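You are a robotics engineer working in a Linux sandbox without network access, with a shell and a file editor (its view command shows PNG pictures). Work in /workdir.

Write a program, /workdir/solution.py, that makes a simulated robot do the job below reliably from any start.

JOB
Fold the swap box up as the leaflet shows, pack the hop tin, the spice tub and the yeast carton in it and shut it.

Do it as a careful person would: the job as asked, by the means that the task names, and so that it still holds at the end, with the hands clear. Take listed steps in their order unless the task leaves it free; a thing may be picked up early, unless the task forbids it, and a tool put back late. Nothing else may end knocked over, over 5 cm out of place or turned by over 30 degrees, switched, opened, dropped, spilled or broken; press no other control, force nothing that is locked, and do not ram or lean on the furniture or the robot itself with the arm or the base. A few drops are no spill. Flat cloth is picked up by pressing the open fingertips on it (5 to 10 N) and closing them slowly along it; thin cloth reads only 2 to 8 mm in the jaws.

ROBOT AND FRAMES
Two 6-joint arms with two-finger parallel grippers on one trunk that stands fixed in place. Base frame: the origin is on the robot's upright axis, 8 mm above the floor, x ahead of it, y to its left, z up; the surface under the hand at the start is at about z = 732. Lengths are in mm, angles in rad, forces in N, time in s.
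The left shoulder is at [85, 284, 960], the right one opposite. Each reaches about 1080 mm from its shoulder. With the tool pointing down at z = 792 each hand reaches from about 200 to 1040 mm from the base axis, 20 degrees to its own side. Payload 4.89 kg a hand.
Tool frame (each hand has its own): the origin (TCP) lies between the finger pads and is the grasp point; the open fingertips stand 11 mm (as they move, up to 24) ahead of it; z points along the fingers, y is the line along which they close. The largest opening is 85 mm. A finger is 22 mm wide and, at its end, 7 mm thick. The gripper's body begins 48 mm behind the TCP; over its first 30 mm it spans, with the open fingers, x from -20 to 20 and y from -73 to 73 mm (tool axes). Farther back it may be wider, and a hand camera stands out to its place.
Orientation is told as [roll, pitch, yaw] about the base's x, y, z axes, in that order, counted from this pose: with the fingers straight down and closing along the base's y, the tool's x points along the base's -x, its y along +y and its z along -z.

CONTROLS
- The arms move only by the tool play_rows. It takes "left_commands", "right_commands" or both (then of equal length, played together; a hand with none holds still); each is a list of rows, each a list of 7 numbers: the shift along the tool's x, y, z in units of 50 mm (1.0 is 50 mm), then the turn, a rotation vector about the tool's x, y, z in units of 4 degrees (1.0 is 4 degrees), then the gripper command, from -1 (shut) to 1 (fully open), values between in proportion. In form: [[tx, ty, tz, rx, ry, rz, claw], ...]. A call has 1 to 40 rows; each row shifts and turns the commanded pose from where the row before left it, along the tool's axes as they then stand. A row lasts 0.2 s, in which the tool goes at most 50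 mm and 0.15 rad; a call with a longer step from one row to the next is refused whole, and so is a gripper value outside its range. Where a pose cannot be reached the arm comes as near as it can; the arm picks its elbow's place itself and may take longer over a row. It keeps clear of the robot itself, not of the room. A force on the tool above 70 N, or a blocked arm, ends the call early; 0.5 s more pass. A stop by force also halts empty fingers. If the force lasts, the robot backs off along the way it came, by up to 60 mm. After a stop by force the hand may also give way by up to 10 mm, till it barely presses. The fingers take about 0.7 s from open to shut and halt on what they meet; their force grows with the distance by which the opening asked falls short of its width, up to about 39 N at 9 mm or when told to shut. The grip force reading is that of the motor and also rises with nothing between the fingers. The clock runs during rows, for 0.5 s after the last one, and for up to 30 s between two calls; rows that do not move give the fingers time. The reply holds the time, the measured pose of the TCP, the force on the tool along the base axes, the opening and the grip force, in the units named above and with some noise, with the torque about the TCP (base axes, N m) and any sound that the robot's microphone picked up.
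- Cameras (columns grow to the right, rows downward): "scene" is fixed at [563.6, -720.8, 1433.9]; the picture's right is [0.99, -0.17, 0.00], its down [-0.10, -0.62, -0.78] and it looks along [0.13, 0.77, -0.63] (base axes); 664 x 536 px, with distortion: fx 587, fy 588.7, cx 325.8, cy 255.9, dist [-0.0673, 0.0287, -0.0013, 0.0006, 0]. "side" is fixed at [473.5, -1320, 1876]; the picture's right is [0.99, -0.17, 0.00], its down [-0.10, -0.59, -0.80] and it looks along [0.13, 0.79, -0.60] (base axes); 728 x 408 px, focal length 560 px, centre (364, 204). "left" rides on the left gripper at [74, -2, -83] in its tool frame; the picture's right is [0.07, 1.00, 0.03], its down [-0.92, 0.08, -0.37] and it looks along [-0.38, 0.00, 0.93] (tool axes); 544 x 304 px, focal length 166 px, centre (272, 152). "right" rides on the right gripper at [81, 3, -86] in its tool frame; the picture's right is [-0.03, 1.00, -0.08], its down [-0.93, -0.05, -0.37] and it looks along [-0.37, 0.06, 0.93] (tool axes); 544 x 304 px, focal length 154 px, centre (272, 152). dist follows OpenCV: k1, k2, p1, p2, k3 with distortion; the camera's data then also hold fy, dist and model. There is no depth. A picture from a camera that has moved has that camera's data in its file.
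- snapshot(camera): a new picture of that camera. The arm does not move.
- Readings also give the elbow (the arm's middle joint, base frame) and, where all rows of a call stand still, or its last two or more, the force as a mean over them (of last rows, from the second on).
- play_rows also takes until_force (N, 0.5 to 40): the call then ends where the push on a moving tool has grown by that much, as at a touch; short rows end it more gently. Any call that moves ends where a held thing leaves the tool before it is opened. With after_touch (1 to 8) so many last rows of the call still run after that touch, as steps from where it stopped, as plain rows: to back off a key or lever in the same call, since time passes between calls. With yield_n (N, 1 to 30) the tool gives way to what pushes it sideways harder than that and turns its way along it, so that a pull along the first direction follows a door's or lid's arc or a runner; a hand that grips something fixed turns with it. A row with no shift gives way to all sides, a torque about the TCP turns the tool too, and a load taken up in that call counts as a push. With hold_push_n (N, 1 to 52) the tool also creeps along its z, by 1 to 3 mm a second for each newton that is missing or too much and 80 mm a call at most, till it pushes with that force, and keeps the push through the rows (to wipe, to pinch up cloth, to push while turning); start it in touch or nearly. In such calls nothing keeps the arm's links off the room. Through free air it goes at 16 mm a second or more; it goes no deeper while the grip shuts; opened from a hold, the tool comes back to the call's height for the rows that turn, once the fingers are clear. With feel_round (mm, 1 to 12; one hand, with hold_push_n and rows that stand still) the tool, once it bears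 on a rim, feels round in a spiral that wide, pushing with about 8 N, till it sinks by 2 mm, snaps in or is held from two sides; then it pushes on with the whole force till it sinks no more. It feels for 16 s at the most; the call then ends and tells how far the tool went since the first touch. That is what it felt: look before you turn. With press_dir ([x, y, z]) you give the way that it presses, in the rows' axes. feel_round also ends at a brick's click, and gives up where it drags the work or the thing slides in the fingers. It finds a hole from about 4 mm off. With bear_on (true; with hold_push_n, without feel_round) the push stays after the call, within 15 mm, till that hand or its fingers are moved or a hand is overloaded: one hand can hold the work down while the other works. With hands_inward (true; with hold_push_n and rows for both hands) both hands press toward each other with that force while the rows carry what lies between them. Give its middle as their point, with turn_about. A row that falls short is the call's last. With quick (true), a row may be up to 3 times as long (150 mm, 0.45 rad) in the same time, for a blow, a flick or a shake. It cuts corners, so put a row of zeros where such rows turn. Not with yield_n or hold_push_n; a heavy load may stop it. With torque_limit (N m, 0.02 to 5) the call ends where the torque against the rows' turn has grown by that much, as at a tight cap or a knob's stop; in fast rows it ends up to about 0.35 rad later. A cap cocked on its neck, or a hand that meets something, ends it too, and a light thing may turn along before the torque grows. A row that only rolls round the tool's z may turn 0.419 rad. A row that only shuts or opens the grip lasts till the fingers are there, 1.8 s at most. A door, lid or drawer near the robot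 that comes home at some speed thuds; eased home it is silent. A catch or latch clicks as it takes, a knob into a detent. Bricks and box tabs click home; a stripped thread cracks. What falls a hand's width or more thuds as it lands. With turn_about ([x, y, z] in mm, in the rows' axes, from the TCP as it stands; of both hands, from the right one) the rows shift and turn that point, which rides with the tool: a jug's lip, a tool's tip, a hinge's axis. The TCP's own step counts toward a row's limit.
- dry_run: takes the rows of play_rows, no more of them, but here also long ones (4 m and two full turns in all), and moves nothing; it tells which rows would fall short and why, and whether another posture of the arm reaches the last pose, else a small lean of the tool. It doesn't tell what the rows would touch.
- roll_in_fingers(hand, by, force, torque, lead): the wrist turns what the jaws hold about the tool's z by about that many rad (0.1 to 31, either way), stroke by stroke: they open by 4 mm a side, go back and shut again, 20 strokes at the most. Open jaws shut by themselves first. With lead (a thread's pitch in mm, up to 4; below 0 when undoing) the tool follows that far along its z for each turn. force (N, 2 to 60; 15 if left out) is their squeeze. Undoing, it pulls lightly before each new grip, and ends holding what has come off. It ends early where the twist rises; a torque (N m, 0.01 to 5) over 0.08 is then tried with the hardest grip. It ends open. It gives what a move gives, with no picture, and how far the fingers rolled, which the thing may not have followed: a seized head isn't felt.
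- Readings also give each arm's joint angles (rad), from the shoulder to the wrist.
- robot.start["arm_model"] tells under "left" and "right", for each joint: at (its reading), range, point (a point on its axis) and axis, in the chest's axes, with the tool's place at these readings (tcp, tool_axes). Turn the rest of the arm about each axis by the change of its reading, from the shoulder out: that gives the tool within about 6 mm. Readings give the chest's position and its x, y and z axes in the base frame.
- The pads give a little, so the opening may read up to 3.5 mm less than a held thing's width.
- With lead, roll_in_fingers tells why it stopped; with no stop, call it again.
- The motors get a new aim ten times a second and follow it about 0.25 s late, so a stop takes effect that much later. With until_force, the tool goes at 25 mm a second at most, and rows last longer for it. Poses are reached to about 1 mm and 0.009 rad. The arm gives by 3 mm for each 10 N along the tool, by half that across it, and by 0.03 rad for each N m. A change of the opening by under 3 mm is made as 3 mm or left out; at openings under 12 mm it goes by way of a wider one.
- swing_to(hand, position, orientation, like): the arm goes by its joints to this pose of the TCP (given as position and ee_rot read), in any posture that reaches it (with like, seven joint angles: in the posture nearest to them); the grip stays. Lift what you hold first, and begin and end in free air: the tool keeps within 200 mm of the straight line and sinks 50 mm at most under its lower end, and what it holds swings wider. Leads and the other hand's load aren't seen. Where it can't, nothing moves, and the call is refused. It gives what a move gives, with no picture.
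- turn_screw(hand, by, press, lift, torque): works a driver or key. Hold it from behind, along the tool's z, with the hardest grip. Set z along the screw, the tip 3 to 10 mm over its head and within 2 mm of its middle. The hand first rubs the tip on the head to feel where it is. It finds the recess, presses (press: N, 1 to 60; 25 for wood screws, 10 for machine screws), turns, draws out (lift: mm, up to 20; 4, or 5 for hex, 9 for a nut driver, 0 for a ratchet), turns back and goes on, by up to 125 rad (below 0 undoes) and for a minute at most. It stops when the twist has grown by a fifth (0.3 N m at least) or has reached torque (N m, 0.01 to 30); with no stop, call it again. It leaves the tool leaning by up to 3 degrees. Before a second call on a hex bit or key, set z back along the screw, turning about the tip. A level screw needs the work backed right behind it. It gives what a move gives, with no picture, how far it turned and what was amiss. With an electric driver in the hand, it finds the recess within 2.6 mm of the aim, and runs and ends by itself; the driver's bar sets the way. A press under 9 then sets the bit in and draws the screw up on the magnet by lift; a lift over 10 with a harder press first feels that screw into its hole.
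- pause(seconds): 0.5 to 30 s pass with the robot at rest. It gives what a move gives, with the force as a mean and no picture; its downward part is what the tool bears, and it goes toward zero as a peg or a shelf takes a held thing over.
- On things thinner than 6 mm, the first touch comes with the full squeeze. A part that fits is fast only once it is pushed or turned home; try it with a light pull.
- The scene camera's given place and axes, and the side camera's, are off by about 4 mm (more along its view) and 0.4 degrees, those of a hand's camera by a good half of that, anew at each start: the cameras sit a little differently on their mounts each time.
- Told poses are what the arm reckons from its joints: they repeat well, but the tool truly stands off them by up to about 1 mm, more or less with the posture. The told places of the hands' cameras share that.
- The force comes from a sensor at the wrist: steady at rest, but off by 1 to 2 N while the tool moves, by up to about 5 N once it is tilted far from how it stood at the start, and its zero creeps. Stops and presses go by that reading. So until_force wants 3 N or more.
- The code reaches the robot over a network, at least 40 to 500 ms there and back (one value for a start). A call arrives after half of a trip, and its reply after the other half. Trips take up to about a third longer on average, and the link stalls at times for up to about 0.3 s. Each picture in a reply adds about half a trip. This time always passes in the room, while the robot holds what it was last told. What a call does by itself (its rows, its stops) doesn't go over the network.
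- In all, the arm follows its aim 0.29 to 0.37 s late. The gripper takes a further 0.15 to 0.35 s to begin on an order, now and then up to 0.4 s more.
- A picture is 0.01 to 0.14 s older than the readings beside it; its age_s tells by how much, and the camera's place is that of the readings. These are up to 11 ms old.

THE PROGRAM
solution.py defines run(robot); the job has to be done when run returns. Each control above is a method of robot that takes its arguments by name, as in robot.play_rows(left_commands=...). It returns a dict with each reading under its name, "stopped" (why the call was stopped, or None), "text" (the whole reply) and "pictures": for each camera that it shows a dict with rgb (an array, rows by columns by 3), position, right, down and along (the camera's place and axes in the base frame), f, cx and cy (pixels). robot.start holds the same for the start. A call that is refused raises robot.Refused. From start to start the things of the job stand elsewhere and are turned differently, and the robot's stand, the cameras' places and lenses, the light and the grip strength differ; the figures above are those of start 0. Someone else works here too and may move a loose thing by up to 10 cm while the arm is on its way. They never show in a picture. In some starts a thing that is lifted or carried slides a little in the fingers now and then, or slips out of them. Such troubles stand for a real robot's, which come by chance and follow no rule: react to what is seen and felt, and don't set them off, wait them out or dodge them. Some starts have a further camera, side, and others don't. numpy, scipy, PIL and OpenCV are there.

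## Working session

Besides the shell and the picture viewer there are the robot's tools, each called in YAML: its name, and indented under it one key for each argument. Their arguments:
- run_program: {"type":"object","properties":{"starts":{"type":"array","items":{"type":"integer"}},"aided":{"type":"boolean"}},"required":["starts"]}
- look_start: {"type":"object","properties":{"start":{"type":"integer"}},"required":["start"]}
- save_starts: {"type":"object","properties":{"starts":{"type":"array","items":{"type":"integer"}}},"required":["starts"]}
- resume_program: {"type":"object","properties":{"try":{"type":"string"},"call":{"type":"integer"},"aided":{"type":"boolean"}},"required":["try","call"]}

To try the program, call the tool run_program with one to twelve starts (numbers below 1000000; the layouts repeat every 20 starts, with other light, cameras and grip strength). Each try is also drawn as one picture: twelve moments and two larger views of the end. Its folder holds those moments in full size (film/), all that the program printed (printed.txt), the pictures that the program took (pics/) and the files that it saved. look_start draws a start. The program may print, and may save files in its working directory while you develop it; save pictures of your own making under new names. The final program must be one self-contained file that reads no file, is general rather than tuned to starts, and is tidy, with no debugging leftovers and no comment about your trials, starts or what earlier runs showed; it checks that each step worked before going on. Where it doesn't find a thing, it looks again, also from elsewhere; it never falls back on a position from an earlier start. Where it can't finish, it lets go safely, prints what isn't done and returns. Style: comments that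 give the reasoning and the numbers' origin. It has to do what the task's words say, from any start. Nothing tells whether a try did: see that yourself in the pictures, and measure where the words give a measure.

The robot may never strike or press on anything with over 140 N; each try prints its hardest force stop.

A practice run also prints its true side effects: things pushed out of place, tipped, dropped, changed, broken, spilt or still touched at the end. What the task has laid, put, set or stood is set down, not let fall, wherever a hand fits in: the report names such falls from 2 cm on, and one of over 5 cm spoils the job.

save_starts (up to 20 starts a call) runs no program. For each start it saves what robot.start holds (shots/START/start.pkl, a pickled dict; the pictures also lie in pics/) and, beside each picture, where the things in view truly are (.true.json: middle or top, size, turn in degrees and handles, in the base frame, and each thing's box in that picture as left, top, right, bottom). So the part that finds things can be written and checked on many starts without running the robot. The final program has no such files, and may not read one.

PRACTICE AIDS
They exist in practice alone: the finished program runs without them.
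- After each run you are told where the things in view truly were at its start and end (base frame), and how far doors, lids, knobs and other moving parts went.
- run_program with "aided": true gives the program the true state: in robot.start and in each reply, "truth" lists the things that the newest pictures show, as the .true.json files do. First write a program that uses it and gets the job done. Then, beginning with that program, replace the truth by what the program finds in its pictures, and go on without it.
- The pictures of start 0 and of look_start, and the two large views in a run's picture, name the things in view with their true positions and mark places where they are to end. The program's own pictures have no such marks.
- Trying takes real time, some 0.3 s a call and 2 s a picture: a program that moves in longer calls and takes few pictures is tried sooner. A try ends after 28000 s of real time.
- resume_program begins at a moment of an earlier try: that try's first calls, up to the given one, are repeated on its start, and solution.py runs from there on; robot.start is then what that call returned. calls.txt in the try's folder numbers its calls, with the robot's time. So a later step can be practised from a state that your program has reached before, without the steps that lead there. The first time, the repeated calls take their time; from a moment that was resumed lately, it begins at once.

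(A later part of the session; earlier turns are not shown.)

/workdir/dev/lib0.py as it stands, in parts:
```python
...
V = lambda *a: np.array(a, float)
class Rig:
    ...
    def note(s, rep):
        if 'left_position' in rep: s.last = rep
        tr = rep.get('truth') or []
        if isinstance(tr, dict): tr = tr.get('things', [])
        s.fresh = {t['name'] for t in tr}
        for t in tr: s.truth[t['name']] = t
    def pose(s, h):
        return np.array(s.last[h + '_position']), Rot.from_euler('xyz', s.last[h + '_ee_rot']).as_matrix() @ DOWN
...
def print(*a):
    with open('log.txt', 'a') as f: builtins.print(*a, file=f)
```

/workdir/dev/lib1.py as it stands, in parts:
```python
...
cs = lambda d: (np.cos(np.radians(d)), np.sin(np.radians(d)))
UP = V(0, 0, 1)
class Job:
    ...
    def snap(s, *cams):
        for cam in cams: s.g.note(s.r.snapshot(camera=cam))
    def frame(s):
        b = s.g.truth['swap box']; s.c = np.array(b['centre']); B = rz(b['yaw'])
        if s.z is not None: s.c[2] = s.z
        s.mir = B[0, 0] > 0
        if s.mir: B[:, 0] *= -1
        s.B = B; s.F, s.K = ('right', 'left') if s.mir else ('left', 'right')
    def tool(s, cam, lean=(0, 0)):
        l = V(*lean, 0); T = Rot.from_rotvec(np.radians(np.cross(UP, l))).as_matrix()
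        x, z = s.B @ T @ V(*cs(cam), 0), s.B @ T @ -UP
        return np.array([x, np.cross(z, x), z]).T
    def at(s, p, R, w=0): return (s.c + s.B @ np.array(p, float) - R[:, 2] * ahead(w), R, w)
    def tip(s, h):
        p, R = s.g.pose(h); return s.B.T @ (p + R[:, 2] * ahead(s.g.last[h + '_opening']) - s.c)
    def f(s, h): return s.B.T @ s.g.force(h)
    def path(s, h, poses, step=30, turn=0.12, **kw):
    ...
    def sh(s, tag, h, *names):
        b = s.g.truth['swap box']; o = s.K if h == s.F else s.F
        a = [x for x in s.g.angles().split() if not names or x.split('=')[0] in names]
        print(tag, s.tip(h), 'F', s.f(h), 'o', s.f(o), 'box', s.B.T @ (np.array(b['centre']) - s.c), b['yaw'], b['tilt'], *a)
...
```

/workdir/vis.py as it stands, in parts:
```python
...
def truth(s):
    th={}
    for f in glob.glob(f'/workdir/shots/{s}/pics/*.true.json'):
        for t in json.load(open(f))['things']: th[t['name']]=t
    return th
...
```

```bash
cd /workdir; cat dev/e7.py; cat dev/e8.py; cat dev/e9.py; cat vis.py; cat geo.py; cat mont.py
```

```text
def run(robot):
    t0 = time.time()
    j = Job(robot, z=750.5); g = j.g; F, K = j.F, j.K
    R = j.tool(0)
    j.path(F, [j.at((150, -150, 150), R)])
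    j.hold(K, (0, 15), j.tool(-90, (0, 35)), n=38)
    j.lift(F, (86.5, -10), (1, 0), 53, R, name=['rs'])
    j.push(F, (86.5, -45), (1, 0), 53, R, 0, 70, ['rs'])
    for a in (90, 105, 115, 125): j.push(F, (86.5, -45), (1, 0), 53, R, a - 60, a, ['rs'])
    j.path(F, [j.at((110, -55, 90), R)]); j.snap(F)
    print(time.time() - t0)
    j.path(F, [j.at((0, -120, 90), R)])
    j.lift(F, (-86.5, -10), (-1, 0), 53, R, name=['ls', 'rs'])
    j.push(F, (-86.5, -45), (-1, 0), 53, R, 0, 115, ['ls', 'rs'])
    j.path(F, [j.at((-110, -55, 90), R)]); j.snap(F, K)
    print(time.time() - t0)
    g.note(robot.pause(seconds=20)); j.sh('wait', F)
    print(time.time() - t0)
    j.ear(F, -1, -1, R, 115, ['ls', 'lfe'])
    j.path(F, [j.at((-40, -120, 100), R)]); j.snap(F, K, 'scene')
    print(time.time() - t0)
def run(robot):
    j = Job(robot, z=750.5); g = j.g; F, K = j.F, j.K
    def trial(h, name, H, u, L, face, dz, pre, tilt=0):
        j.frame()
        u = V(*u, 0); H = V(*H, 0)
        along = abs(u[0]) > 0.5
        cam = 0 if along == (face == 'narrow') else (-90 if h == F else 90)
        half = 11 if face == 'narrow' else 5.7
        if face == 'corner': cam = -35 if h == F else 35; A = j.B.T @ j.tool(cam); half = 11 * abs(u @ A[:, 0]) + 5.7 * abs(u @ A[:, 1])
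        R = j.tool(cam, -u[:2] * tilt); z0 = -1.5 + dz + half * abs(cs(tilt)[1])
        P = lambda d, z: j.at(H + u * (d + half) + UP * z, R)
        j.path(h, [(g.cmd[h][0] + UP * 15, g.cmd[h][1], 0), P(L + 5, 25), P(L + 5, 4)])
        j.path(h, [P(L + 5, z0), P(L - pre, z0)], step=2)
        def st(): return '(u%.1f z%.1f Fu%.1f Fz%.1f a%.1f)' % ((j.tip(h) - H) @ u - half - L, j.tip(h)[2], j.f(h) @ u, j.f(h)[2], g.truth['swap box ' + name]['now'])
        out = st()
        for lo, hi in ((0, 6), (6, 16)):
            j.path(h, [P(np.sqrt(L * L - max(a + min(dz, 0), 0) ** 2) - pre, z0 + a) for a in np.linspace(lo, hi, 6)[1:]]); out += st()
        j.path(h, [P(L + 5, z0 + 16)])
        print(name, H[:2], face, 'dz', dz, 'pre', pre, 'tilt', tilt, out)
    j.path(F, [j.at((150, -150, 100), j.tool(0))])
    j.hold(K, (0, 60), j.tool(-90, (0, 35)))
    for face in ('narrow', 'outer', 'corner'):
        for dz in (-1, 1):
            trial(F, 'right side', (86.5, -55), (1, 0), 53, face, dz, 2.5)
            trial(F, 'right side', (86.5, -98), (1, 0), 51.5, face, dz, 2.5)
            trial(F, 'front wall', (0, -81.5), (0, -1), 109.5, face, dz, 2.5)
    trial(F, 'right side', (86.5, -55), (1, 0), 53, 'narrow', -1, 2.5, 5)
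    trial(F, 'right side', (86.5, -98), (1, 0), 51.5, 'narrow', -1, 2.5, 5)
    j.path(K, [j.at((0, 60, 100), j.tool(-90, (0, 35))), j.at((0, 280, 100), j.tool(0))])
    j.hold(F, (0, 150), j.tool(90, (0, -35)))
    for face in ('narrow', 'outer'):
        for dz in (-1, 1):
            trial(K, 'right lid wing', (82, 235), (1, 0), 44, face, dz, 2.5)
            trial(K, 'lid flap', (0, 287.7), (0, 1), 45, face, dz, 2.5)
def run(robot):
    j = Job(robot, z=750.5); g = j.g; F, K = j.F, j.K
    def err(h): return 'e', g.pose(h)[0] - g.cmd[h][0], Rot.from_matrix(g.pose(h)[1] @ g.cmd[h][1].T).as_rotvec() * 1000
    def trial(h, name, H, u, L, N, top):
        j.frame()
        u = V(*u, 0); H = V(*H, 0)
        cam = 0 if abs(u[0]) > 0.5 else (-90 if h == F else 90)
        R = j.tool(cam); z0 = -1.7
        P = lambda d, z: j.at(H + u * (d + 11) + UP * z, R)
        j.path(h, [(g.cmd[h][0] + UP * 15, g.cmd[h][1], 0), P(L + 5, 25), P(L + 5, 4)])
        print(name, H[:2], 'N', N, *err(h))
        g.cmd[h] = (g.pose(h)[0], g.cmd[h][1])
        pre = 2.5
        j.path(h, [P(L + 5, z0), P(L - pre, z0), P(L - pre, z0 + 2)], step=2)
        def st(): return '(u%.1f z%.1f Fu%.1f Fz%.1f a%.1f p%.1f)' % ((j.tip(h) - H) @ u - 11 - L, j.tip(h)[2], j.f(h) @ u, j.f(h)[2], g.truth['swap box ' + name]['now'], pre)
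        out = st()
        for lo, hi in ((2, 6), (6, 12), (12, top)):
            d = u * np.sqrt(1 - (lo / L) ** 2) + UP * lo / L
            if j.f(h) @ d < 2: break
            pre += np.clip((N - j.f(h) @ d) / 3.5, -1, 2.5)
            j.path(h, [P(np.sqrt(L * L - a * a) - pre, z0 + a) for a in np.linspace(lo, hi, 5)]); out += st()
        j.path(h, [P(L + 5, z0 + hi)])
        print('  ', out, *err(h), 'hold', j.f(K if h == F else F))
    j.path(F, [j.at((150, -150, 100), j.tool(0))]); print(*err(F))
    print(robot.dry_run(left_commands=[[0, 0, 0, 0, 0, 0, -1]])['text'])
    keep = g.cmd[F]
    j.hold(K, (0, 60), j.tool(-90, (0, 35)), n=38)
    print(g.cmd[F][0] - keep[0])
    for N in (10, 13, 16):
        trial(F, 'right side', (86.5, -55), (1, 0), 53, N, 19)
        trial(F, 'front wall', (0, -81.5), (0, -1), 109.5, N * 0.7, 25)
        trial(F, 'left side', (-86.5, -55), (-1, 0), 53, N, 19)
    r = robot.dry_run(left_commands=[[0, -1, 0, 0, 0, 0, -1]] * 3 + [[1, 0, 0, 0, 0, 0, -1]] * 3); print({k: v for k, v in r.items() if k != 'truth'})
    j.path(K, [j.at((0, 60, 100), j.tool(-90, (0, 35))), j.at((0, 280, 100), j.tool(0))])
    j.hold(F, (0, 185), j.tool(90, (0, -35)), n=38)
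    for N in (10, 13, 16):
        trial(K, 'right lid wing', (82, 240), (1, 0), 44, N, 16)
        trial(K, 'lid flap', (0, 287.7), (0, 1), 45, N, 16)
        trial(K, 'left lid wing', (-82, 240), (-1, 0), 44, N, 16)
        j.path(K, [j.at((0, 340, 40), j.tool(0))])
import json,numpy as np,cv2
from PIL import Image
def load(f):
    d=json.load(open(f[:-4]+'.json')); d={k:(np.array(v,float) if isinstance(v,list) else v) for k,v in d.items()}
    d['rgb']=np.array(Image.open(f).convert('RGB')); return d
def project(p,P):
    q=(np.asarray(P,float)-p['position'])@np.array([p['right'],p['down'],p['along']]).T
    x,y=q[...,0]/q[...,2],q[...,1]/q[...,2]
    if 'dist' in p:
        k1,k2,p1,p2,k3=p['dist']; r=x*x+y*y; s=1+k1*r+k2*r*r+k3*r**3
        x,y=x*s+2*p1*x*y+p2*(r+2*x*x),y*s+p1*(r+2*y*y)+2*p2*x*y
    uv=np.stack([p['f']*x+p['cx'],p.get('fy',p['f'])*y+p['cy']],-1)
    uv[q[...,2]<1]=-1e4
    return uv
import glob,pickle
def truth(s):
    th={}
    for f in glob.glob(f'/workdir/shots/{s}/pics/*.true.json'):
        for t in json.load(open(f))['things']: th[t['name']]=t
    return th
def start(s): return pickle.load(open(f'/workdir/shots/{s}/start.pkl','rb'))
import json,glob,pickle,numpy as np,collections
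acc=collections.defaultdict(list)
for s in range(20):
    th={}
    for f in glob.glob(f'shots/{s}/pics/*.true.json'):
        for t in json.load(open(f))['things']: th[t['name']]=t
    b=th['swap box']; a=np.radians(b['yaw']); R=np.array([[np.cos(a),-np.sin(a),0],[np.sin(a),np.cos(a),0],[0,0,1]]); c=np.array(b['centre'])
    for n,t in th.items():
        if 'moves' in t:
            acc[n].append(np.r_[R.T@(np.array(t['centre'])-c),R.T@(np.array(t['pivot'])-c),R.T@np.array(t['axis']),R.T@(np.array(t.get('handles',[c])[0])-c),t['shut_open'],t['now']])
np.set_printoptions(precision=1,suppress=True,linewidth=200)
for n,v in sorted(acc.items()):
    v=np.array(v); print(n.ljust(26),len(v),v.mean(0)); print(' '*30,v.std(0))
import sys
from PIL import Image
# usage: mont.py out cols scale file[:x0,y0,x1,y1] ...
out,cols,sc=sys.argv[1],int(sys.argv[2]),float(sys.argv[3])
ims=[]
for a in sys.argv[4:]:
    f,_,c=a.partition(':'); im=Image.open(f).convert('RGB')
    if c: im=im.crop(tuple(map(int,c.split(','))))
    ims.append(im.resize((int(im.width*sc),int(im.height*sc)),Image.LANCZOS))
w=max(i.width for i in ims);h=max(i.height for i in ims)
W=Image.new('RGB',(w*cols,h*((len(ims)+cols-1)//cols)))
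for k,i in enumerate(ims): W.paste(i,((k%cols)*w,(k//cols)*h))
W.save(out)
```

```bash
cd /workdir; cat runs/012_start3/log.txt; ls runs/012_start3 runs/012_start3/pics; cat runs/012_start3/calls.txt | head -80; python3 -c "
import vis,json
t=vis.truth(3)
for k,v in t.items(): print(k, json.dumps(v))
"
```

```text
hold [ 0.2 14.7  7.2] F [ 9.8 -0.4 40.3] o [-0.  -0.4  0.3] box [0.  0.  0.5] -160.0 0
lift [130.7  -9.4  31.1] F [ 0.6 -0.4 -0.2] o [-1.1  0.9 38.1] box [-5.   0.8  0.5] -160.0 0 rs=8
off [157.8  -9.5  21.7] F [-0.1 -0.2  0. ] o [-1.1  0.8 37.7] box [-5.   0.8  0.5] -160.0 0 rs=8
push70 [117.1 -44.4  37.2] F [ 0.6  0.2 -0.4] o [-1.1  0.8 38. ] box [-5.   0.8  0.5] -160.0 0 rs=8
off [154.4 -44.3  36.6] F [-0.4 -0.4 -0.2] o [-1.1  1.  37.6] box [-5.   0.8  0.5] -160.0 0 rs=8
push90 [ 98.8 -44.2  40.4] F [ 0.4 -0.3  0.4] o [-1.4  0.7 37.7] box [-5.   0.8  0.5] -160.0 0 rs=8
off [148.3 -44.5  36.2] F [-0.  -0.3 -0.2] o [-1.1  1.1 37.6] box [-5.   0.8  0.5] -160.0 0 rs=8
push105 [ 88.7 -44.4  39.1] F [ 0.6 -0.2  0. ] o [-1.2  1.1 38.1] box [-5.   0.8  0.5] -160.0 0 rs=8
off [139.7 -44.6  36.4] F [-0.2 -0.2  0. ] o [-1.4  0.8 37.5] box [-5.   0.8  0.5] -160.0 0 rs=8
push115 [ 81.8 -44.4  36.6] F [ 0.8 -0.2  0.1] o [-1.1  1.  37.9] box [-5.   0.8  0.5] -160.0 0 rs=8
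off [133.3 -44.3  35.8] F [ 0.1 -0.4  0.4] o [-1.4  1.1 37.7] box [-5.   0.8  0.5] -160.0 0 rs=8
push125 [ 76.2 -44.   33.8] F [ 0.3 -0.4  0.4] o [-1.5  1.2 37.6] box [-5.   0.8  0.5] -160.0 0 rs=8
off [124.9 -44.9  36. ] F [-0.  -0.4  0.1] o [-1.5  1.  37.5] box [-5.   0.8  0.5] -160.0 0 rs=8
72.36632800102234
lift [-140.8  -10.9   33.2] F [-11.   -1.9   3.1] o [ 3.7  1.6 38.9] box [-2.8  1.   0.5] -160.0 0 ls=40 rs=8
off [-158.7  -10.2   21. ] F [ 0.6 -0.3  0.3] o [ 3.2  1.8 38.4] box [-2.8  1.   0.5] -160.0 0 ls=16 rs=8
push115 [-84.4 -45.2  37.7] F [-4.   0.3  0.1] o [ 3.1  1.5 38.7] box [-2.8  1.   0.5] -160.0 0 ls=114 rs=8
off [-133.4  -45.2   36.5] F [ 0.4  0.1 -0.1] o [ 3.   1.7 38.7] box [-2.8  1.   0.5] -160.0 0 ls=58 rs=8
111.00594830513
wait [-110.7  -55.1   90.3] F [-0.2 -0.7  0.2] o [ 1.6  1.2 38.2] box [-2.8  1.   0.5] -160.0 0 bw=0 fw=0 iw=-0 lbe=0 lfe=0 llw=0? ls=58 l=-0 lf=0? rbe=0 rfe=0 rlw=0? rs=8 wt=-0
130.99461960792542
ear115 [-41.5 -76.1  22.7] F [-0.  -0.3 -0.2] o [ 1.1  1.4 38.3] box [-3.8  1.4  0.5] -160.0 0 lfe=-2 ls=44
off [ -53.2 -109.    77.1] F [-0.1 -0.7  0.1] o [ 0.9  1.1 37.7] box [-3.8  1.4  0.5] -160.0 0 lfe=-2 ls=44
145.53286695480347
runs/012_start3:
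calls.txt
film
film.png
log.txt
pics
printed.txt
solution.py

runs/012_start3/pics:
000_left.json
000_left.png
000_right.json
000_right.png
000_scene.json
000_scene.png
000_side.json
000_side.png
001_scene.json
001_scene.png
033_left.json
033_left.png
049_left.json
049_left.png
050_right.json
050_right.png
058_left.json
058_left.png
059_right.json
059_right.png
060_scene.json
060_scene.png
1 0.2 s snapshot
2 4.2 s play_rows
3 8.5 s play_rows
4 10.4 s play_rows
5 12.1 s play_rows
6 15.9 s play_rows
7 18.7 s play_rows
8 20.2 s play_rows
9 21.8 s play_rows
10 23.6 s play_rows
11 26.6 s play_rows
12 27.9 s play_rows
13 32.1 s play_rows
14 34.0 s play_rows
15 37.4 s play_rows
16 39.4 s play_rows
17 42.7 s play_rows
18 44.9 s play_rows
19 48.2 s play_rows
20 50.4 s play_rows
21 53.6 s play_rows
22 55.7 s play_rows
23 57.2 s play_rows
24 57.5 s snapshot
25 59.7 s play_rows
26 62.7 s play_rows
27 65.6 s play_rows
28 67.0 s play_rows
29 68.7 s play_rows
30 70.5 s play_rows
31 73.5 s play_rows
32 74.7 s play_rows
33 80.2 s play_rows
34 82.4 s play_rows
35 83.8 s play_rows
36 84.2 s snapshot
37 84.8 s snapshot
38 105.8 s pause
39 107.8 s play_rows
40 112.2 s play_rows
41 114.5 s play_rows
42 115.8 s play_rows
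43 116.2 s snapshot
44 116.7 s snapshot
45 117.2 s snapshot
swap box {"name": "swap box", "centre": [568.0, 27.0, 751.0], "size": [173.0, 163.0, 3.0], "yaw": -160.0, "tilt": 0, "foot_top_z": [750.0, 753.0], "box": [0, 0, 100, 115]}
hop tin {"name": "hop tin", "centre": [487.0, 363.0, 760.0], "size": [56.0, 56.0, 21.0], "yaw": 44.0, "tilt": 0, "foot_top_z": [750.0, 771.0]}
swap box inside {"name": "swap box inside", "top": [568.0, 25.0, 753.0], "size": [146.0, 126.0], "yaw": -160.0}
spice tub {"name": "spice tub", "centre": [503.0, -379.0, 760.0], "size": [50.0, 50.0, 21.0], "yaw": 165.0, "tilt": 0, "foot_top_z": [750.0, 771.0]}
yeast carton {"name": "yeast carton", "centre": [632.0, 408.0, 760.0], "size": [66.0, 42.0, 21.0], "yaw": -14.0, "tilt": 0, "foot_top_z": [750.0, 770.0], "box": [246, 58, 278, 104]}
marmalade jar {"name": "marmalade jar", "centre": [679.0, 524.0, 804.0], "size": [72.0, 68.0, 108.0], "yaw": -156.0, "tilt": 0, "foot_top_z": [750.0, 858.0], "box": [303, 85, 366, 144]}
swap box back wall {"name": "swap box back wall", "centre": [605.0, -75.0, 751.0], "moves": "turns", "axis": [-0.94, -0.35, 0.0], "pivot": [596.0, -50.0, 751.0], "now": -0.0, "shut_open": [90.0, 0.0], "box": [0, 94, 24, 126]}
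swap box lid {"name": "swap box lid", "centre": [641.0, -171.0, 751.0], "moves": "turns", "axis": [-0.94, -0.35, 0.0], "pivot": [615.0, -99.0, 751.0], "now": 0.0, "shut_open": [90.0, 0.0]}
swap box right lid wing {"name": "swap box right lid wing", "centre": [546.0, -210.0, 751.0], "handles": [[535.0, -227.0, 751.0]], "moves": "turns", "axis": [-0.35, 0.94, 0.0], "pivot": [564.0, -200.0, 751.0], "now": 0.0, "shut_open": [90.0, 0.0]}
swap box right back ear {"name": "swap box right back ear", "centre": [499.0, -113.0, 751.0], "handles": [[511.0, -133.0, 751.0]], "moves": "turns", "axis": [-0.94, -0.35, 0.0], "pivot": [488.0, -86.0, 751.0], "now": 0.0, "shut_open": [90.0, 0.0]}
swap box left lid wing {"name": "swap box left lid wing", "centre": [738.0, -139.0, 751.0], "handles": [[758.0, -145.0, 751.0]], "moves": "turns", "axis": [0.35, -0.94, 0.0], "pivot": [718.0, -143.0, 751.0], "now": 0.0, "shut_open": [90.0, 0.0], "box": [0, 126, 7, 155]}
swap box left back ear {"name": "swap box left back ear", "centre": [711.0, -35.0, 751.0], "handles": [[709.0, -60.0, 751.0]], "moves": "turns", "axis": [-0.94, -0.35, 0.0], "pivot": [702.0, -7.0, 751.0], "now": 0.0, "shut_open": [90.0, 0.0], "box": [3, 116, 53, 145]}
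swap box lid flap {"name": "swap box lid flap", "centre": [675.0, -263.0, 751.0], "handles": [[680.0, -277.0, 751.0]], "moves": "turns", "axis": [-0.94, -0.35, 0.0], "pivot": [668.0, -243.0, 751.0], "now": 0.0, "shut_open": [90.0, 0.0]}
swap box right side {"name": "swap box right side", "centre": [462.0, -12.0, 751.0], "moves": "turns", "axis": [-0.35, 0.94, 0.0], "pivot": [487.0, -3.0, 751.0], "now": -0.0, "shut_open": [90.0, 0.0]}
swap box left side {"name": "swap box left side", "centre": [674.0, 66.0, 751.0], "moves": "turns", "axis": [0.35, -0.94, 0.0], "pivot": [649.0, 57.0, 751.0], "now": -0.0, "shut_open": [90.0, 0.0], "box": [26, 80, 122, 139]}
disc case {"name": "disc case", "centre": [917.0, 465.0, 812.0], "size": [14.0, 140.0, 125.0], "yaw": -127.0, "tilt": 0, "foot_top_z": [750.0, 875.0], "box": [271, 177, 323, 257]}
```

look_start:
  start: 3

```text
time_s: 0.0
left_position: [651.3, 400.6, 1019.0]
left_ee_rot: [0.002, 0.0, -0.002]
left_force: [0.0, 0.0, 0.0]
left_moment: [0.0, 0.0, 0.0]
left_opening: 85.2
left_grip_force: 0.1
left_joint angles: [-0.195, 0.237, 0.0, 1.623, 1.862, 1.573, -0.197]
left_elbow: [160.0, 433.2, 1373.0]
right_position: [597.9, -125.7, 996.0]
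right_ee_rot: [0.0, 0.0, -0.001]
right_force: [0.0, 0.0, 0.0]
right_moment: [0.0, 0.0, 0.0]
right_opening: 85.2
right_grip_force: 0.1
right_joint angles: [0.281, 0.305, 0.0, 1.595, 1.901, 1.571, 0.283]
right_elbow: [180.9, -378.0, 1365.2]
chest position: [0.0, -0.0, 960.2]
chest axes: [[1.0, -0.0005, 0.0], [0.0005, 1.0, 0.0], [0.0, 0.0, 1.0]]
pictures: runs/013_start3/pics/000_scene.png, runs/013_start3/pics/000_right.png, runs/013_start3/pics/000_left.png, runs/013_start3/pics/000_side.png
```

View /workdir/runs/013_start3/pics/000_scene.png

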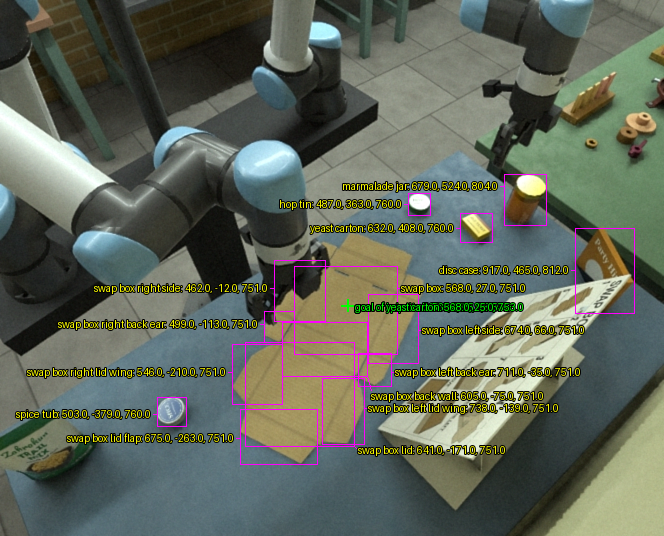

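View /workdir/runs/012_start3/film.png

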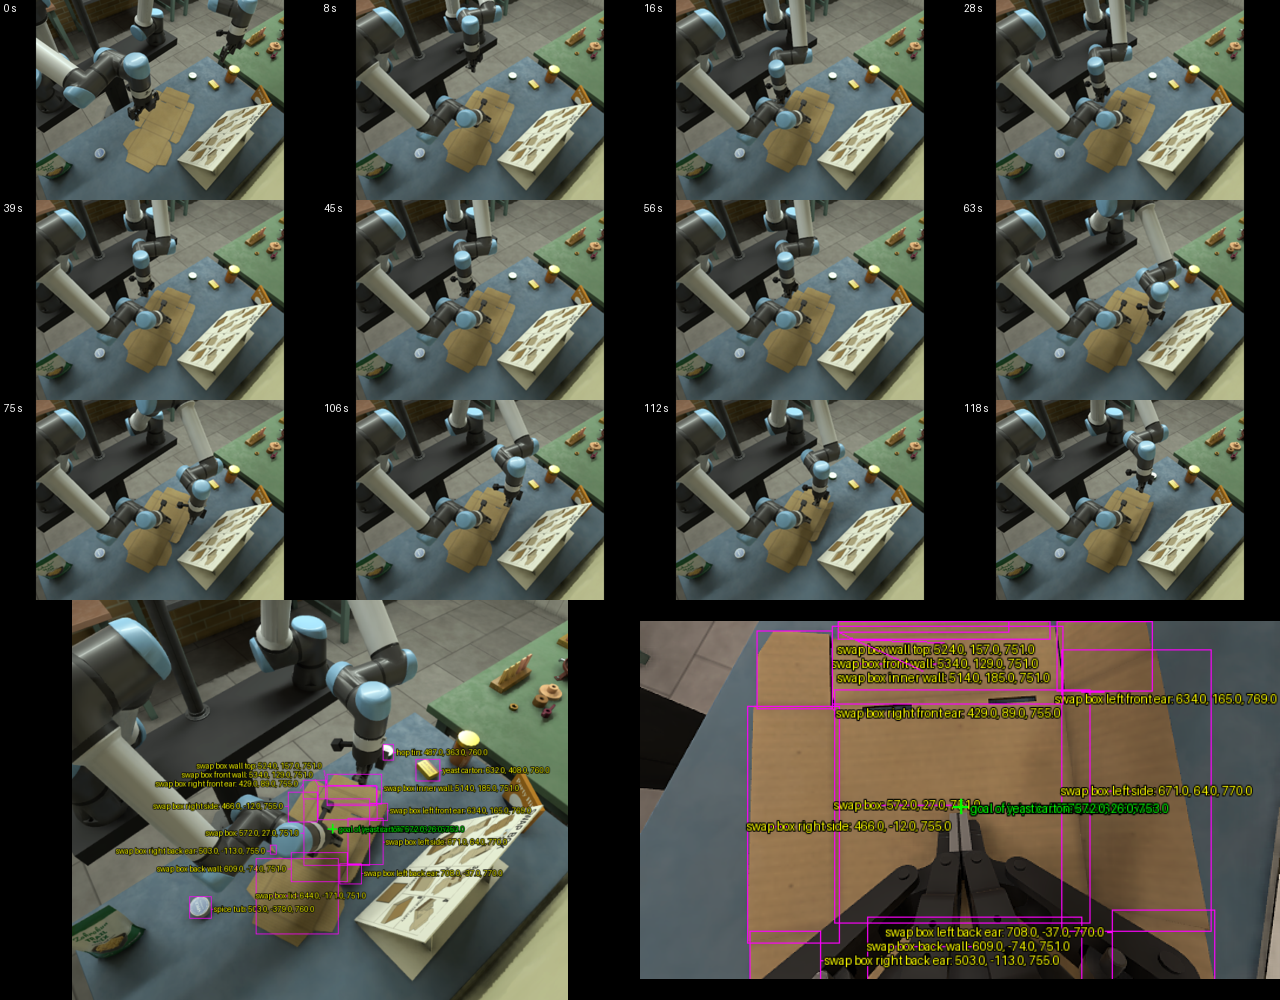

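View /workdir/start0/pics/000_scene.png

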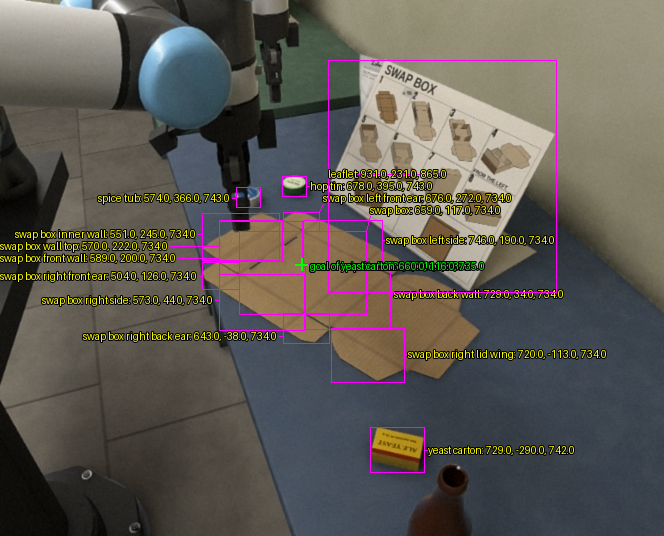

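```bash
cd /workdir; cat > dev/e10.py <<'EOF'
def run(robot):
    j = Job(robot, z=750.5); g = j.g; F, K = j.F, j.K
    j.snap(K); j.frame()
    R = j.tool(0)
    u = V(-1, 0, 0); H = V(-86.5, -45, 0); r = 40; L = 53
    P = lambda d, z: j.at(H + u * (d + 11) + UP * z, R)
    def E(a):
        c, n = cs(a)
        return P(L * c + 1.5 * n, max(L * n - (L - r), 1)) if a < 90 else P(r * c + 1.5 * n, r * n - 1.5 * c)
    j.path(F, [P(50, 90), E(40)]); j.sh('start', F, 'ls')
    for a in (65, 75, 90, 105):
        j.path(F, [E(a)], step=8); j.sh(f'at{a}', F, 'ls')
    a0 = 105
    for a1 in (130, 150, 165, 178):
        j.path(F, [E(a) for a in np.linspace(a0, a1, 12)], step=12); j.sh(f'push{a1}', F, 'ls')
        if np.linalg.norm(j.f(F)) > 25: a1 = g.truth['swap box left side']['now']; stop = True
        else: stop = False
        j.path(F, [E(a) for a in np.linspace(a1, 45, 12)], step=12); j.sh('off', F, 'ls'); a0 = 45
        if stop: break
    j.path(F, [P(50, 90)]); j.snap(F, K)
EOF
cat dev/lib0.py dev/lib1.py dev/e10.py > solution.py
```

```text
(no output)
```

resume_program:
  try: "012_start3"
  call: 35
  aided: true

```text
start 3: the program ran to its end; ended at 123 s after 18 calls; force stops 0; side effects: hb swap box is still touched; picture: runs/014_start3/film.png
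truly, at the start (base frame, mm): swap box middle [568.0, 27.0, 751.0], turned -160.0 degrees; hop tin middle [487.0, 363.0, 760.0], turned 44.0 degrees; swap box inside top [568.0, 25.0, 753.0], turned -160.0 degrees; spice tub middle [503.0, -379.0, 760.0], turned 165.0 degrees; yeast carton middle [632.0, 408.0, 760.0], turned -14.0 degrees; marmalade jar middle [679.0, 524.0, 804.0], turned -156.0 degrees; swap box back wall middle [605.0, -75.0, 751.0], turned to -0.0 degrees (shut 90.0, open 0.0); swap box lid middle [641.0, -171.0, 751.0], turned to 0.0 degrees (shut 90.0, open 0.0); swap box right lid wing middle [546.0, -210.0, 751.0], turned to 0.0 degrees (shut 90.0, open 0.0); swap box right back ear middle [499.0, -113.0, 751.0], turned to 0.0 degrees (shut 90.0, open 0.0); swap box left lid wing middle [738.0, -139.0, 751.0], turned to 0.0 degrees (shut 90.0, open 0.0); swap box left back ear middle [711.0, -35.0, 751.0], turned to 0.0 degrees (shut 90.0, open 0.0); swap box lid flap middle [675.0, -263.0, 751.0], turned to 0.0 degrees (shut 90.0, open 0.0); swap box right side middle [462.0, -12.0, 751.0], turned to -0.0 degrees (shut 90.0, open 0.0); swap box left side middle [674.0, 66.0, 751.0], turned to -0.0 degrees (shut 90.0, open 0.0); disc case middle [917.0, 465.0, 812.0], turned -127.0 degrees
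truly, at the end (base frame, mm): swap box middle [571.0, 27.0, 751.0], turned -160.0 degrees; hop tin middle [487.0, 363.0, 760.0], turned 44.0 degrees; swap box inside top [572.0, 26.0, 753.0], turned -160.0 degrees; spice tub middle [503.0, -379.0, 760.0], turned 165.0 degrees; yeast carton middle [632.0, 408.0, 760.0], turned -14.0 degrees; swap box back wall middle [609.0, -74.0, 751.0], turned to 0.0 degrees (shut 90.0, open 0.0); swap box left side middle [654.0, 57.0, 778.0], turned to 87.5 degrees (shut 90.0, open 0.0); swap box left front ear middle [635.0, 159.0, 777.0], turned to -37.2 degrees (shut 90.0, open 0.0); swap box right side middle [465.0, -12.0, 755.0], turned to 8.2 degrees (shut 90.0, open 0.0); swap box left back ear middle [705.0, -32.0, 777.0], turned to -37.2 degrees (shut 90.0, open 0.0); swap box right back ear middle [503.0, -113.0, 755.0], turned to 0.0 degrees (shut 90.0, open 0.0); swap box front wall middle [534.0, 129.0, 751.0], turned to 0.0 degrees (shut 90.0, open 0.0); swap box wall top middle [524.0, 157.0, 751.0], turned to -0.0 degrees (shut 90.0, open 0.0); swap box right front ear middle [429.0, 89.0, 755.0], turned to 0.0 degrees (shut 90.0, open 0.0); swap box lid middle [644.0, -171.0, 751.0], turned to -0.0 degrees (shut 90.0, open 0.0); swap box inner wall middle [514.0, 185.0, 751.0], turned to -0.0 degrees (shut 90.0, open 0.0)
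truly, parts that move: swap box back wall turns from 90 (shut) to 0 (open) degrees: -0 at the start, -0 to -0 on the way, 0 at the end; swap box lid turns from 90 (shut) to 0 (open) degrees: 0 at the start, 0 to 0 on the way, -0 at the end; swap box right lid wing turns from 90 (shut) to 0 (open) degrees: 0 at the start, 0 to 0 on the way, 0 at the end; swap box right back ear turns from 90 (shut) to 0 (open) degrees: 0 at the start, 0 to 0 on the way, 0 at the end; swap box left lid wing turns from 90 (shut) to 0 (open) degrees: 0 at the start, 0 to 0 on the way, 0 at the end; swap box left back ear turns from 90 (shut) to 0 (open) degrees: 0 at the start, -76 to 0.1 on the way, -37.2 at the end; swap box lid flap turns from 90 (shut) to 0 (open) degrees: 0 at the start, 0 to 0 on the way, 0 at the end; swap box right side turns from 90 (shut) to 0 (open) degrees: -0 at the start, -0 to 10.6 on the way, 8.2 at the end
```

```bash
cd /workdir; d=$(ls -d runs/*|tail -1); echo $d; cat $d/log.txt
```

```text
runs/014_start3
start [-139.5  -45.    21. ] F [-0.  -0.3  0.4] o [ 2.3  1.5 38.7] box [0.  0.  0.5] -160.0 0 ls=58
at65 [-122.1  -45.    34.5] F [-1.2 -0.9  0. ] o [ 2.2  1.6 38.4] box [0.  0.  0.5] -160.0 0 ls=63
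at75 [-114.1  -44.7   38.4] F [-1.8  0.3  0.9] o [ 2.2  1.6 38.2] box [0.  0.  0.5] -160.0 0 ls=73
at90 [-100.   -44.4   39.7] F [-1.9 -0.3 -0.1] o [ 2.2  1.2 38.3] box [0.  0.  0.5] -160.0 0 ls=88
at105 [-89.8 -44.6  39.2] F [-3.3  0.2  0.4] o [ 2.3  1.6 38.8] box [0.  0.  0.5] -160.0 0 ls=102
push130 [-74.6 -44.9  32.6] F [-3.1  0.2  2.9] o [ 2.2  1.4 38.1] box [0.  0.  0.5] -160.0 0 ls=127
off [-136.5  -44.8   24.5] F [ 0.5 -0.2  0.2] o [ 1.8  1.2 38.4] box [0.  0.  0.5] -160.0 0 ls=68
push150 [-67.4 -44.5  25.9] F [-8.9 -2.5  9.5] o [ 1.7  1.4 38.2] box [0.  0.  0.5] -160.0 0 ls=141
off [-136.5  -44.9   24.4] F [ 0.5 -0.1  0.4] o [ 1.5  1.3 38.3] box [0.  0.  0.5] -160.0 0 ls=76
push165 [-64.9 -44.5  22.6] F [-9.8 -4.7 21.7] o [ 1.   1.5 37.9] box [0.  0.  0.5] -160.0 0 ls=147
off [-136.7  -44.8   24.6] F [ 0.5 -0.7  0.5] o [ 1.8  1.1 38.3] box [0.  0.  0.5] -160.0 0 ls=82
push178 [-60.7 -44.8  13.9] F [-3.2 -6.2 25.4] o [ 0.4  2.  36.8] box [0.  0.  0.5] -160.0 0 ls=161
off [-136.4  -45.    24.2] F [ 0.1 -0.3  0. ] o [ 1.2  0.9 37.5] box [0.  0.  0.5] -160.0 0 ls=88
```

```bash
cd /workdir; d=runs/014_start3; ls $d/pics $d/film; python3 mont.py /tmp/m.png 2 1.1 $d/pics/0[1-9]*_left.png $d/pics/0[1-9]*_right.png
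```

```text
runs/014_start3/film:
00_0s.png
01_16s.png
02_28s.png
03_34s.png
04_45s.png
05_56s.png
06_69s.png
07_80s.png
08_90s.png
09_97s.png
10_110s.png
11_123s.png

runs/014_start3/pics:
050_scene.json
050_scene.png
051_right.json
051_right.png
071_left.json
071_left.png
072_right.json
072_right.png
```

View /tmp/m.png

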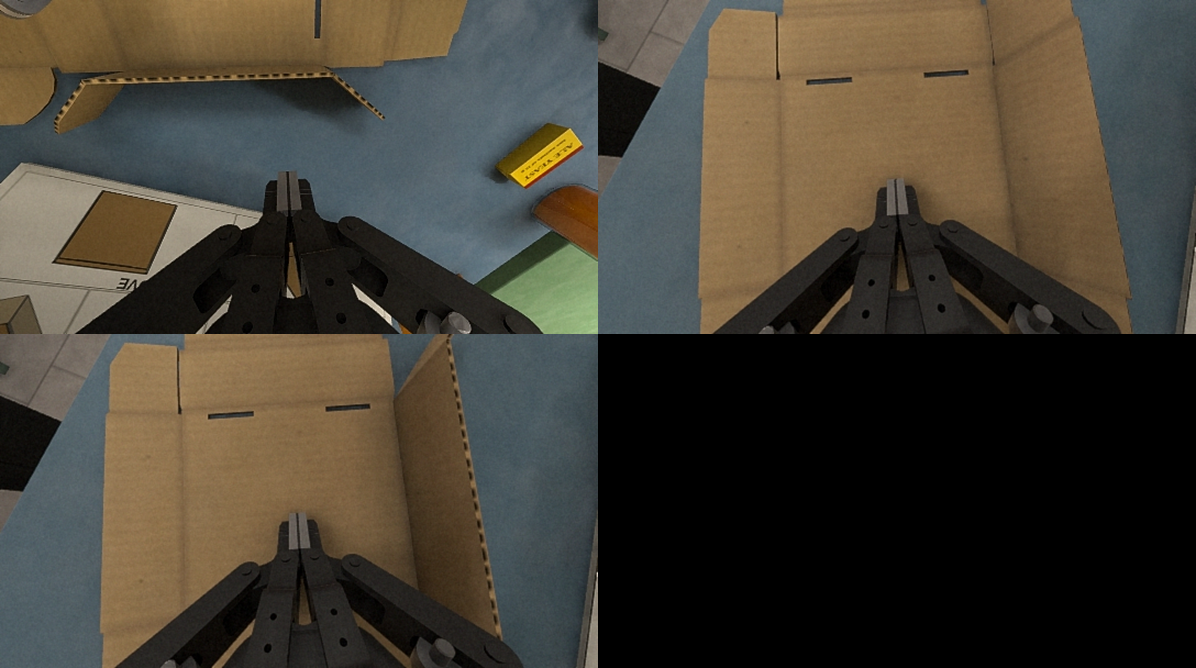

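```bash
cd /workdir; cat > dev/lib2.py <<'EOF'

class Job2(Job):
    def sync(s, h): s.g.cmd[h] = (s.g.pose(h)[0], s.g.cmd[h][1])
    def hold(s, h, xy, R, n=40, w=0, z=0):
        s.path(h, [s.at((*s.tip(h)[:2], max(s.tip(h)[2], 90)), s.g.cmd[h][1], w), s.at((*xy, z + 90), R, w), s.at((*xy, z + 11), R, w)])
        s.path(h, [s.g.cmd[h] + (w,)] * 3, hold_push_n=n, bear_on=True, press_dir=[float(x) for x in R.T @ -UP]); s.sh('hold', h, '-')
    def unhold(s, h):
        s.sync(h); p, R = s.g.cmd[h]
        s.path(h, [(p + UP * 40, R, s.g.grip[h])]); print('unhold err', s.g.pose(h)[0] - s.g.cmd[h][0], Rot.from_matrix(s.g.pose(h)[1] @ R.T).as_rotvec() * 1000); s.g.cmd[h] = s.g.pose(h)
    def lift(s, h, H, u, L, R, top=38, N=17, name=()):
        u = V(*u, 0); H = V(*H, 0); z0 = -1.7
        P = lambda d, z: s.at(H + u * (d + 11) + UP * z, R)
        s.path(h, [P(L + 5, 70), P(L + 5, 4)]); s.sync(h)
        s.path(h, [P(L + 5, z0), P(L, z0)], step=2); s.sh('edge', h, *name)
        d = [float(x) for x in R.T @ s.B @ -u]
        s.path(h, [P(L, z0)] * 4 + [P(np.sqrt(L * L - a * a), z0 + a) for a in np.arange(1, L * cs(top)[1], 2.)], hold_push_n=N, press_dir=d)
        s.sh('lift', h, *name); s.sync(h)
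        s.path(h, [P(L + 8, z0 + L * cs(top)[1] - 10)]); s.sh('off', h, *name); print('err', s.g.pose(h)[0] - s.g.cmd[h][0]); s.sync(h)
    def push(s, h, H, u, L, R, a0, a1, name=(), r=40, back=45, dwell=0):
        u = V(*u, 0); H = V(*H, 0)
        P = lambda d, z: s.at(H + u * (d + 11) + UP * z, R)
        def E(a):
            c, n = cs(a)
            return P(L * c + 1.5 * n + (3 if a == 0 else 0), max(L * n - (L - r), 0.5)) if a < 90 else P(r * c + 1.5 * n, r * n - 1.5 * c)
        s.path(h, [E(a) for a in np.linspace(a0, a1, int((a1 - a0) / 7) + 2)], step=10); s.sh(f'push{a1}', h, *name)
        if dwell: s.g.note(s.r.pause(seconds=dwell)); s.sh('dwell', h, *name)
        s.path(h, [E(a) for a in np.linspace(a1, back, 8)] + [P(L * cs(back)[0], 80)], step=15); s.sh('off', h, *name)
    def ear(s, h, sx, sy, R, a1, name=(), r=42, z=18):
        H = V(86.5 * sx, 78 * sy, z); A = s.B.T @ R
        def E(a, off=0):
            c, n = cs(a); d = V(-sx * n, sy * c, 0); m = V(sx * c, sy * n, 0)
            return s.at(H + d * r + m * (1.5 + off + 11 * abs(m @ A[:, 0]) + 9 * abs(m @ A[:, 1])), R)
        up = lambda P, dz: (P[0] + UP * dz, *P[1:])
        s.path(h, [up(E(0, 30), 60), E(0, 30)])
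        s.path(h, [E(a) for a in np.linspace(0, a1, 18)], step=12); s.sh(f'ear{a1}', h, *name)
        s.path(h, [E(a) for a in np.linspace(a1, 50, 6)] + [up(E(50), 60)], step=20); s.sh('off', h, *name)
EOF
cat > dev/e11.py <<'EOF'
def run(robot):
    j = Job2(robot, z=750.5); g = j.g; F, K = j.F, j.K
    R = j.tool(0)
    j.path(F, [j.at((150, -150, 150), R)])
    j.hold(K, (0, 15), j.tool(-90, (0, 35)))
    j.lift(F, (86.5, -10), (1, 0), 53, R, name=['rs']); j.frame()
    j.push(F, (86.5, -45), (1, 0), 53, R, 0, 138, ['rs', 'rfe'])
    j.push(F, (86.5, -45), (1, 0), 53, R, 45, 138, ['rs', 'rfe'], dwell=15)
    j.path(F, [j.at((0, -120, 90), R)])
    j.lift(F, (-86.5, -10), (-1, 0), 53, R, name=['ls', 'rs']); j.frame()
    j.push(F, (-86.5, -45), (-1, 0), 53, R, 0, 143, ['ls', 'rs', 'lfe'])
    j.ear(F, -1, -1, R, 140, ['ls', 'lfe'])
    j.ear(F, 1, -1, R, 155, ['rs', 'rfe'])
    j.path(F, [j.at((0, -150, 100), R)]); j.snap(K)
    j.unhold(K)
    j.path(K, [j.at((0, 60, 100), j.tool(-90, (0, 35))), j.at((0, 200, 100), R)])
    j.hold(F, (0, -15), j.tool(90, (0, -35))); j.frame(); j.snap(F)
    j.ear(K, -1, 1, R, 140, ['ls', 'lbe'])
    j.ear(K, 1, 1, R, 165, ['rs', 'rbe'])
    j.path(K, [j.at((0, 200, 100), R)]); j.snap(F)
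    j.unhold(F)
    j.path(F, [j.at((0, -60, 100), j.tool(90, (0, -35))), j.at((0, -220, 100), j.tool(90))])
    j.hold(K, (0, 15), j.tool(-90, (0, 25))); j.snap(K, 'scene'); j.sh('end', F)
EOF
cat dev/lib0.py dev/lib1.py dev/lib2.py dev/e11.py > solution.py
```

```text
(no output)
```

run_program:
  starts: [3]
  aided: true

```text
start 3: the program ran to its end; ended at 154 s after 47 calls; force stops 0; side effects: hb swap box is still touched; picture: runs/015_start3/film.png
truly, at the start (base frame, mm): swap box middle [568.0, 27.0, 751.0], turned -160.0 degrees; hop tin middle [487.0, 363.0, 760.0], turned 44.0 degrees; swap box inside top [568.0, 25.0, 753.0], turned -160.0 degrees; spice tub middle [503.0, -379.0, 760.0], turned 165.0 degrees; yeast carton middle [632.0, 408.0, 760.0], turned -14.0 degrees; marmalade jar middle [679.0, 524.0, 804.0], turned -156.0 degrees; swap box back wall middle [605.0, -75.0, 751.0], turned to -0.0 degrees (shut 90.0, open 0.0); swap box lid middle [641.0, -171.0, 751.0], turned to 0.0 degrees (shut 90.0, open 0.0); swap box right lid wing middle [546.0, -210.0, 751.0], turned to 0.0 degrees (shut 90.0, open 0.0); swap box right back ear middle [499.0, -113.0, 751.0], turned to 0.0 degrees (shut 90.0, open 0.0); swap box left lid wing middle [738.0, -139.0, 751.0], turned to 0.0 degrees (shut 90.0, open 0.0); swap box left back ear middle [711.0, -35.0, 751.0], turned to 0.0 degrees (shut 90.0, open 0.0); swap box lid flap middle [675.0, -263.0, 751.0], turned to 0.0 degrees (shut 90.0, open 0.0); swap box right side middle [462.0, -12.0, 751.0], turned to -0.0 degrees (shut 90.0, open 0.0); swap box left side middle [674.0, 66.0, 751.0], turned to -0.0 degrees (shut 90.0, open 0.0); disc case middle [917.0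, 465.0, 812.0], turned -127.0 degrees
truly, at the end (base frame, mm): swap box middle [573.0, 27.0, 751.0], turned -160.0 degrees; hop tin middle [487.0, 363.0, 760.0], turned 44.0 degrees; swap box inside top [573.0, 26.0, 753.0], turned -160.0 degrees; spice tub middle [503.0, -379.0, 760.0], turned 165.0 degrees; yeast carton middle [632.0, 408.0, 760.0], turned -14.0 degrees; swap box back wall middle [610.0, -74.0, 751.0], turned to 0.0 degrees (shut 90.0, open 0.0); swap box left back ear middle [668.0, -32.0, 785.0], turned to 68.9 degrees (shut 90.0, open 0.0); swap box left side middle [662.0, 60.0, 776.0], turned to 70.8 degrees (shut 90.0, open 0.0); swap box right side middle [466.0, -11.0, 751.0], turned to 0.6 degrees (shut 90.0, open 0.0); swap box left front ear middle [608.0, 133.0, 785.0], turned to 72.0 degrees (shut 90.0, open 0.0); swap box inner wall middle [516.0, 185.0, 751.0], turned to -0.0 degrees (shut 90.0, open 0.0); swap box front wall middle [536.0, 129.0, 751.0], turned to 0.0 degrees (shut 90.0, open 0.0); swap box right back ear middle [503.0, -112.0, 751.0], turned to 0.1 degrees (shut 90.0, open 0.0); swap box wall top middle [526.0, 157.0, 751.0], turned to -0.0 degrees (shut 90.0, open 0.0); swap box right front ear middle [430.0, 90.0, 751.0], turned to 0.0 degrees (shut 90.0, open 0.0); swap box lid middle [645.0, -171.0, 751.0], turned to -0.0 degrees (shut 90.0, open 0.0)
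truly, parts that move: swap box back wall turns from 90 (shut) to 0 (open) degrees: -0 at the start, -0 to -0 on the way, 0 at the end; swap box lid turns from 90 (shut) to 0 (open) degrees: 0 at the start, 0 to 0 on the way, -0 at the end; swap box right lid wing turns from 90 (shut) to 0 (open) degrees: 0 at the start, 0 to 0 on the way, 0 at the end; swap box right back ear turns from 90 (shut) to 0 (open) degrees: 0 at the start, 0 to 0.1 on the way, 0.1 at the end; swap box left lid wing turns from 90 (shut) to 0 (open) degrees: 0 at the start, 0 to 0 on the way, 0 at the end; swap box left back ear turns from 90 (shut) to 0 (open) degrees: 0 at the start, -3.8 to 133.1 on the way, 68.9 at the end; swap box lid flap turns from 90 (shut) to 0 (open) degrees: 0 at the start, 0 to 0 on the way, 0 at the end; swap box right side turns from 90 (shut) to 0 (open) degrees: -0 at the start, -0 to 0.6 on the way, 0.6 at the end
```

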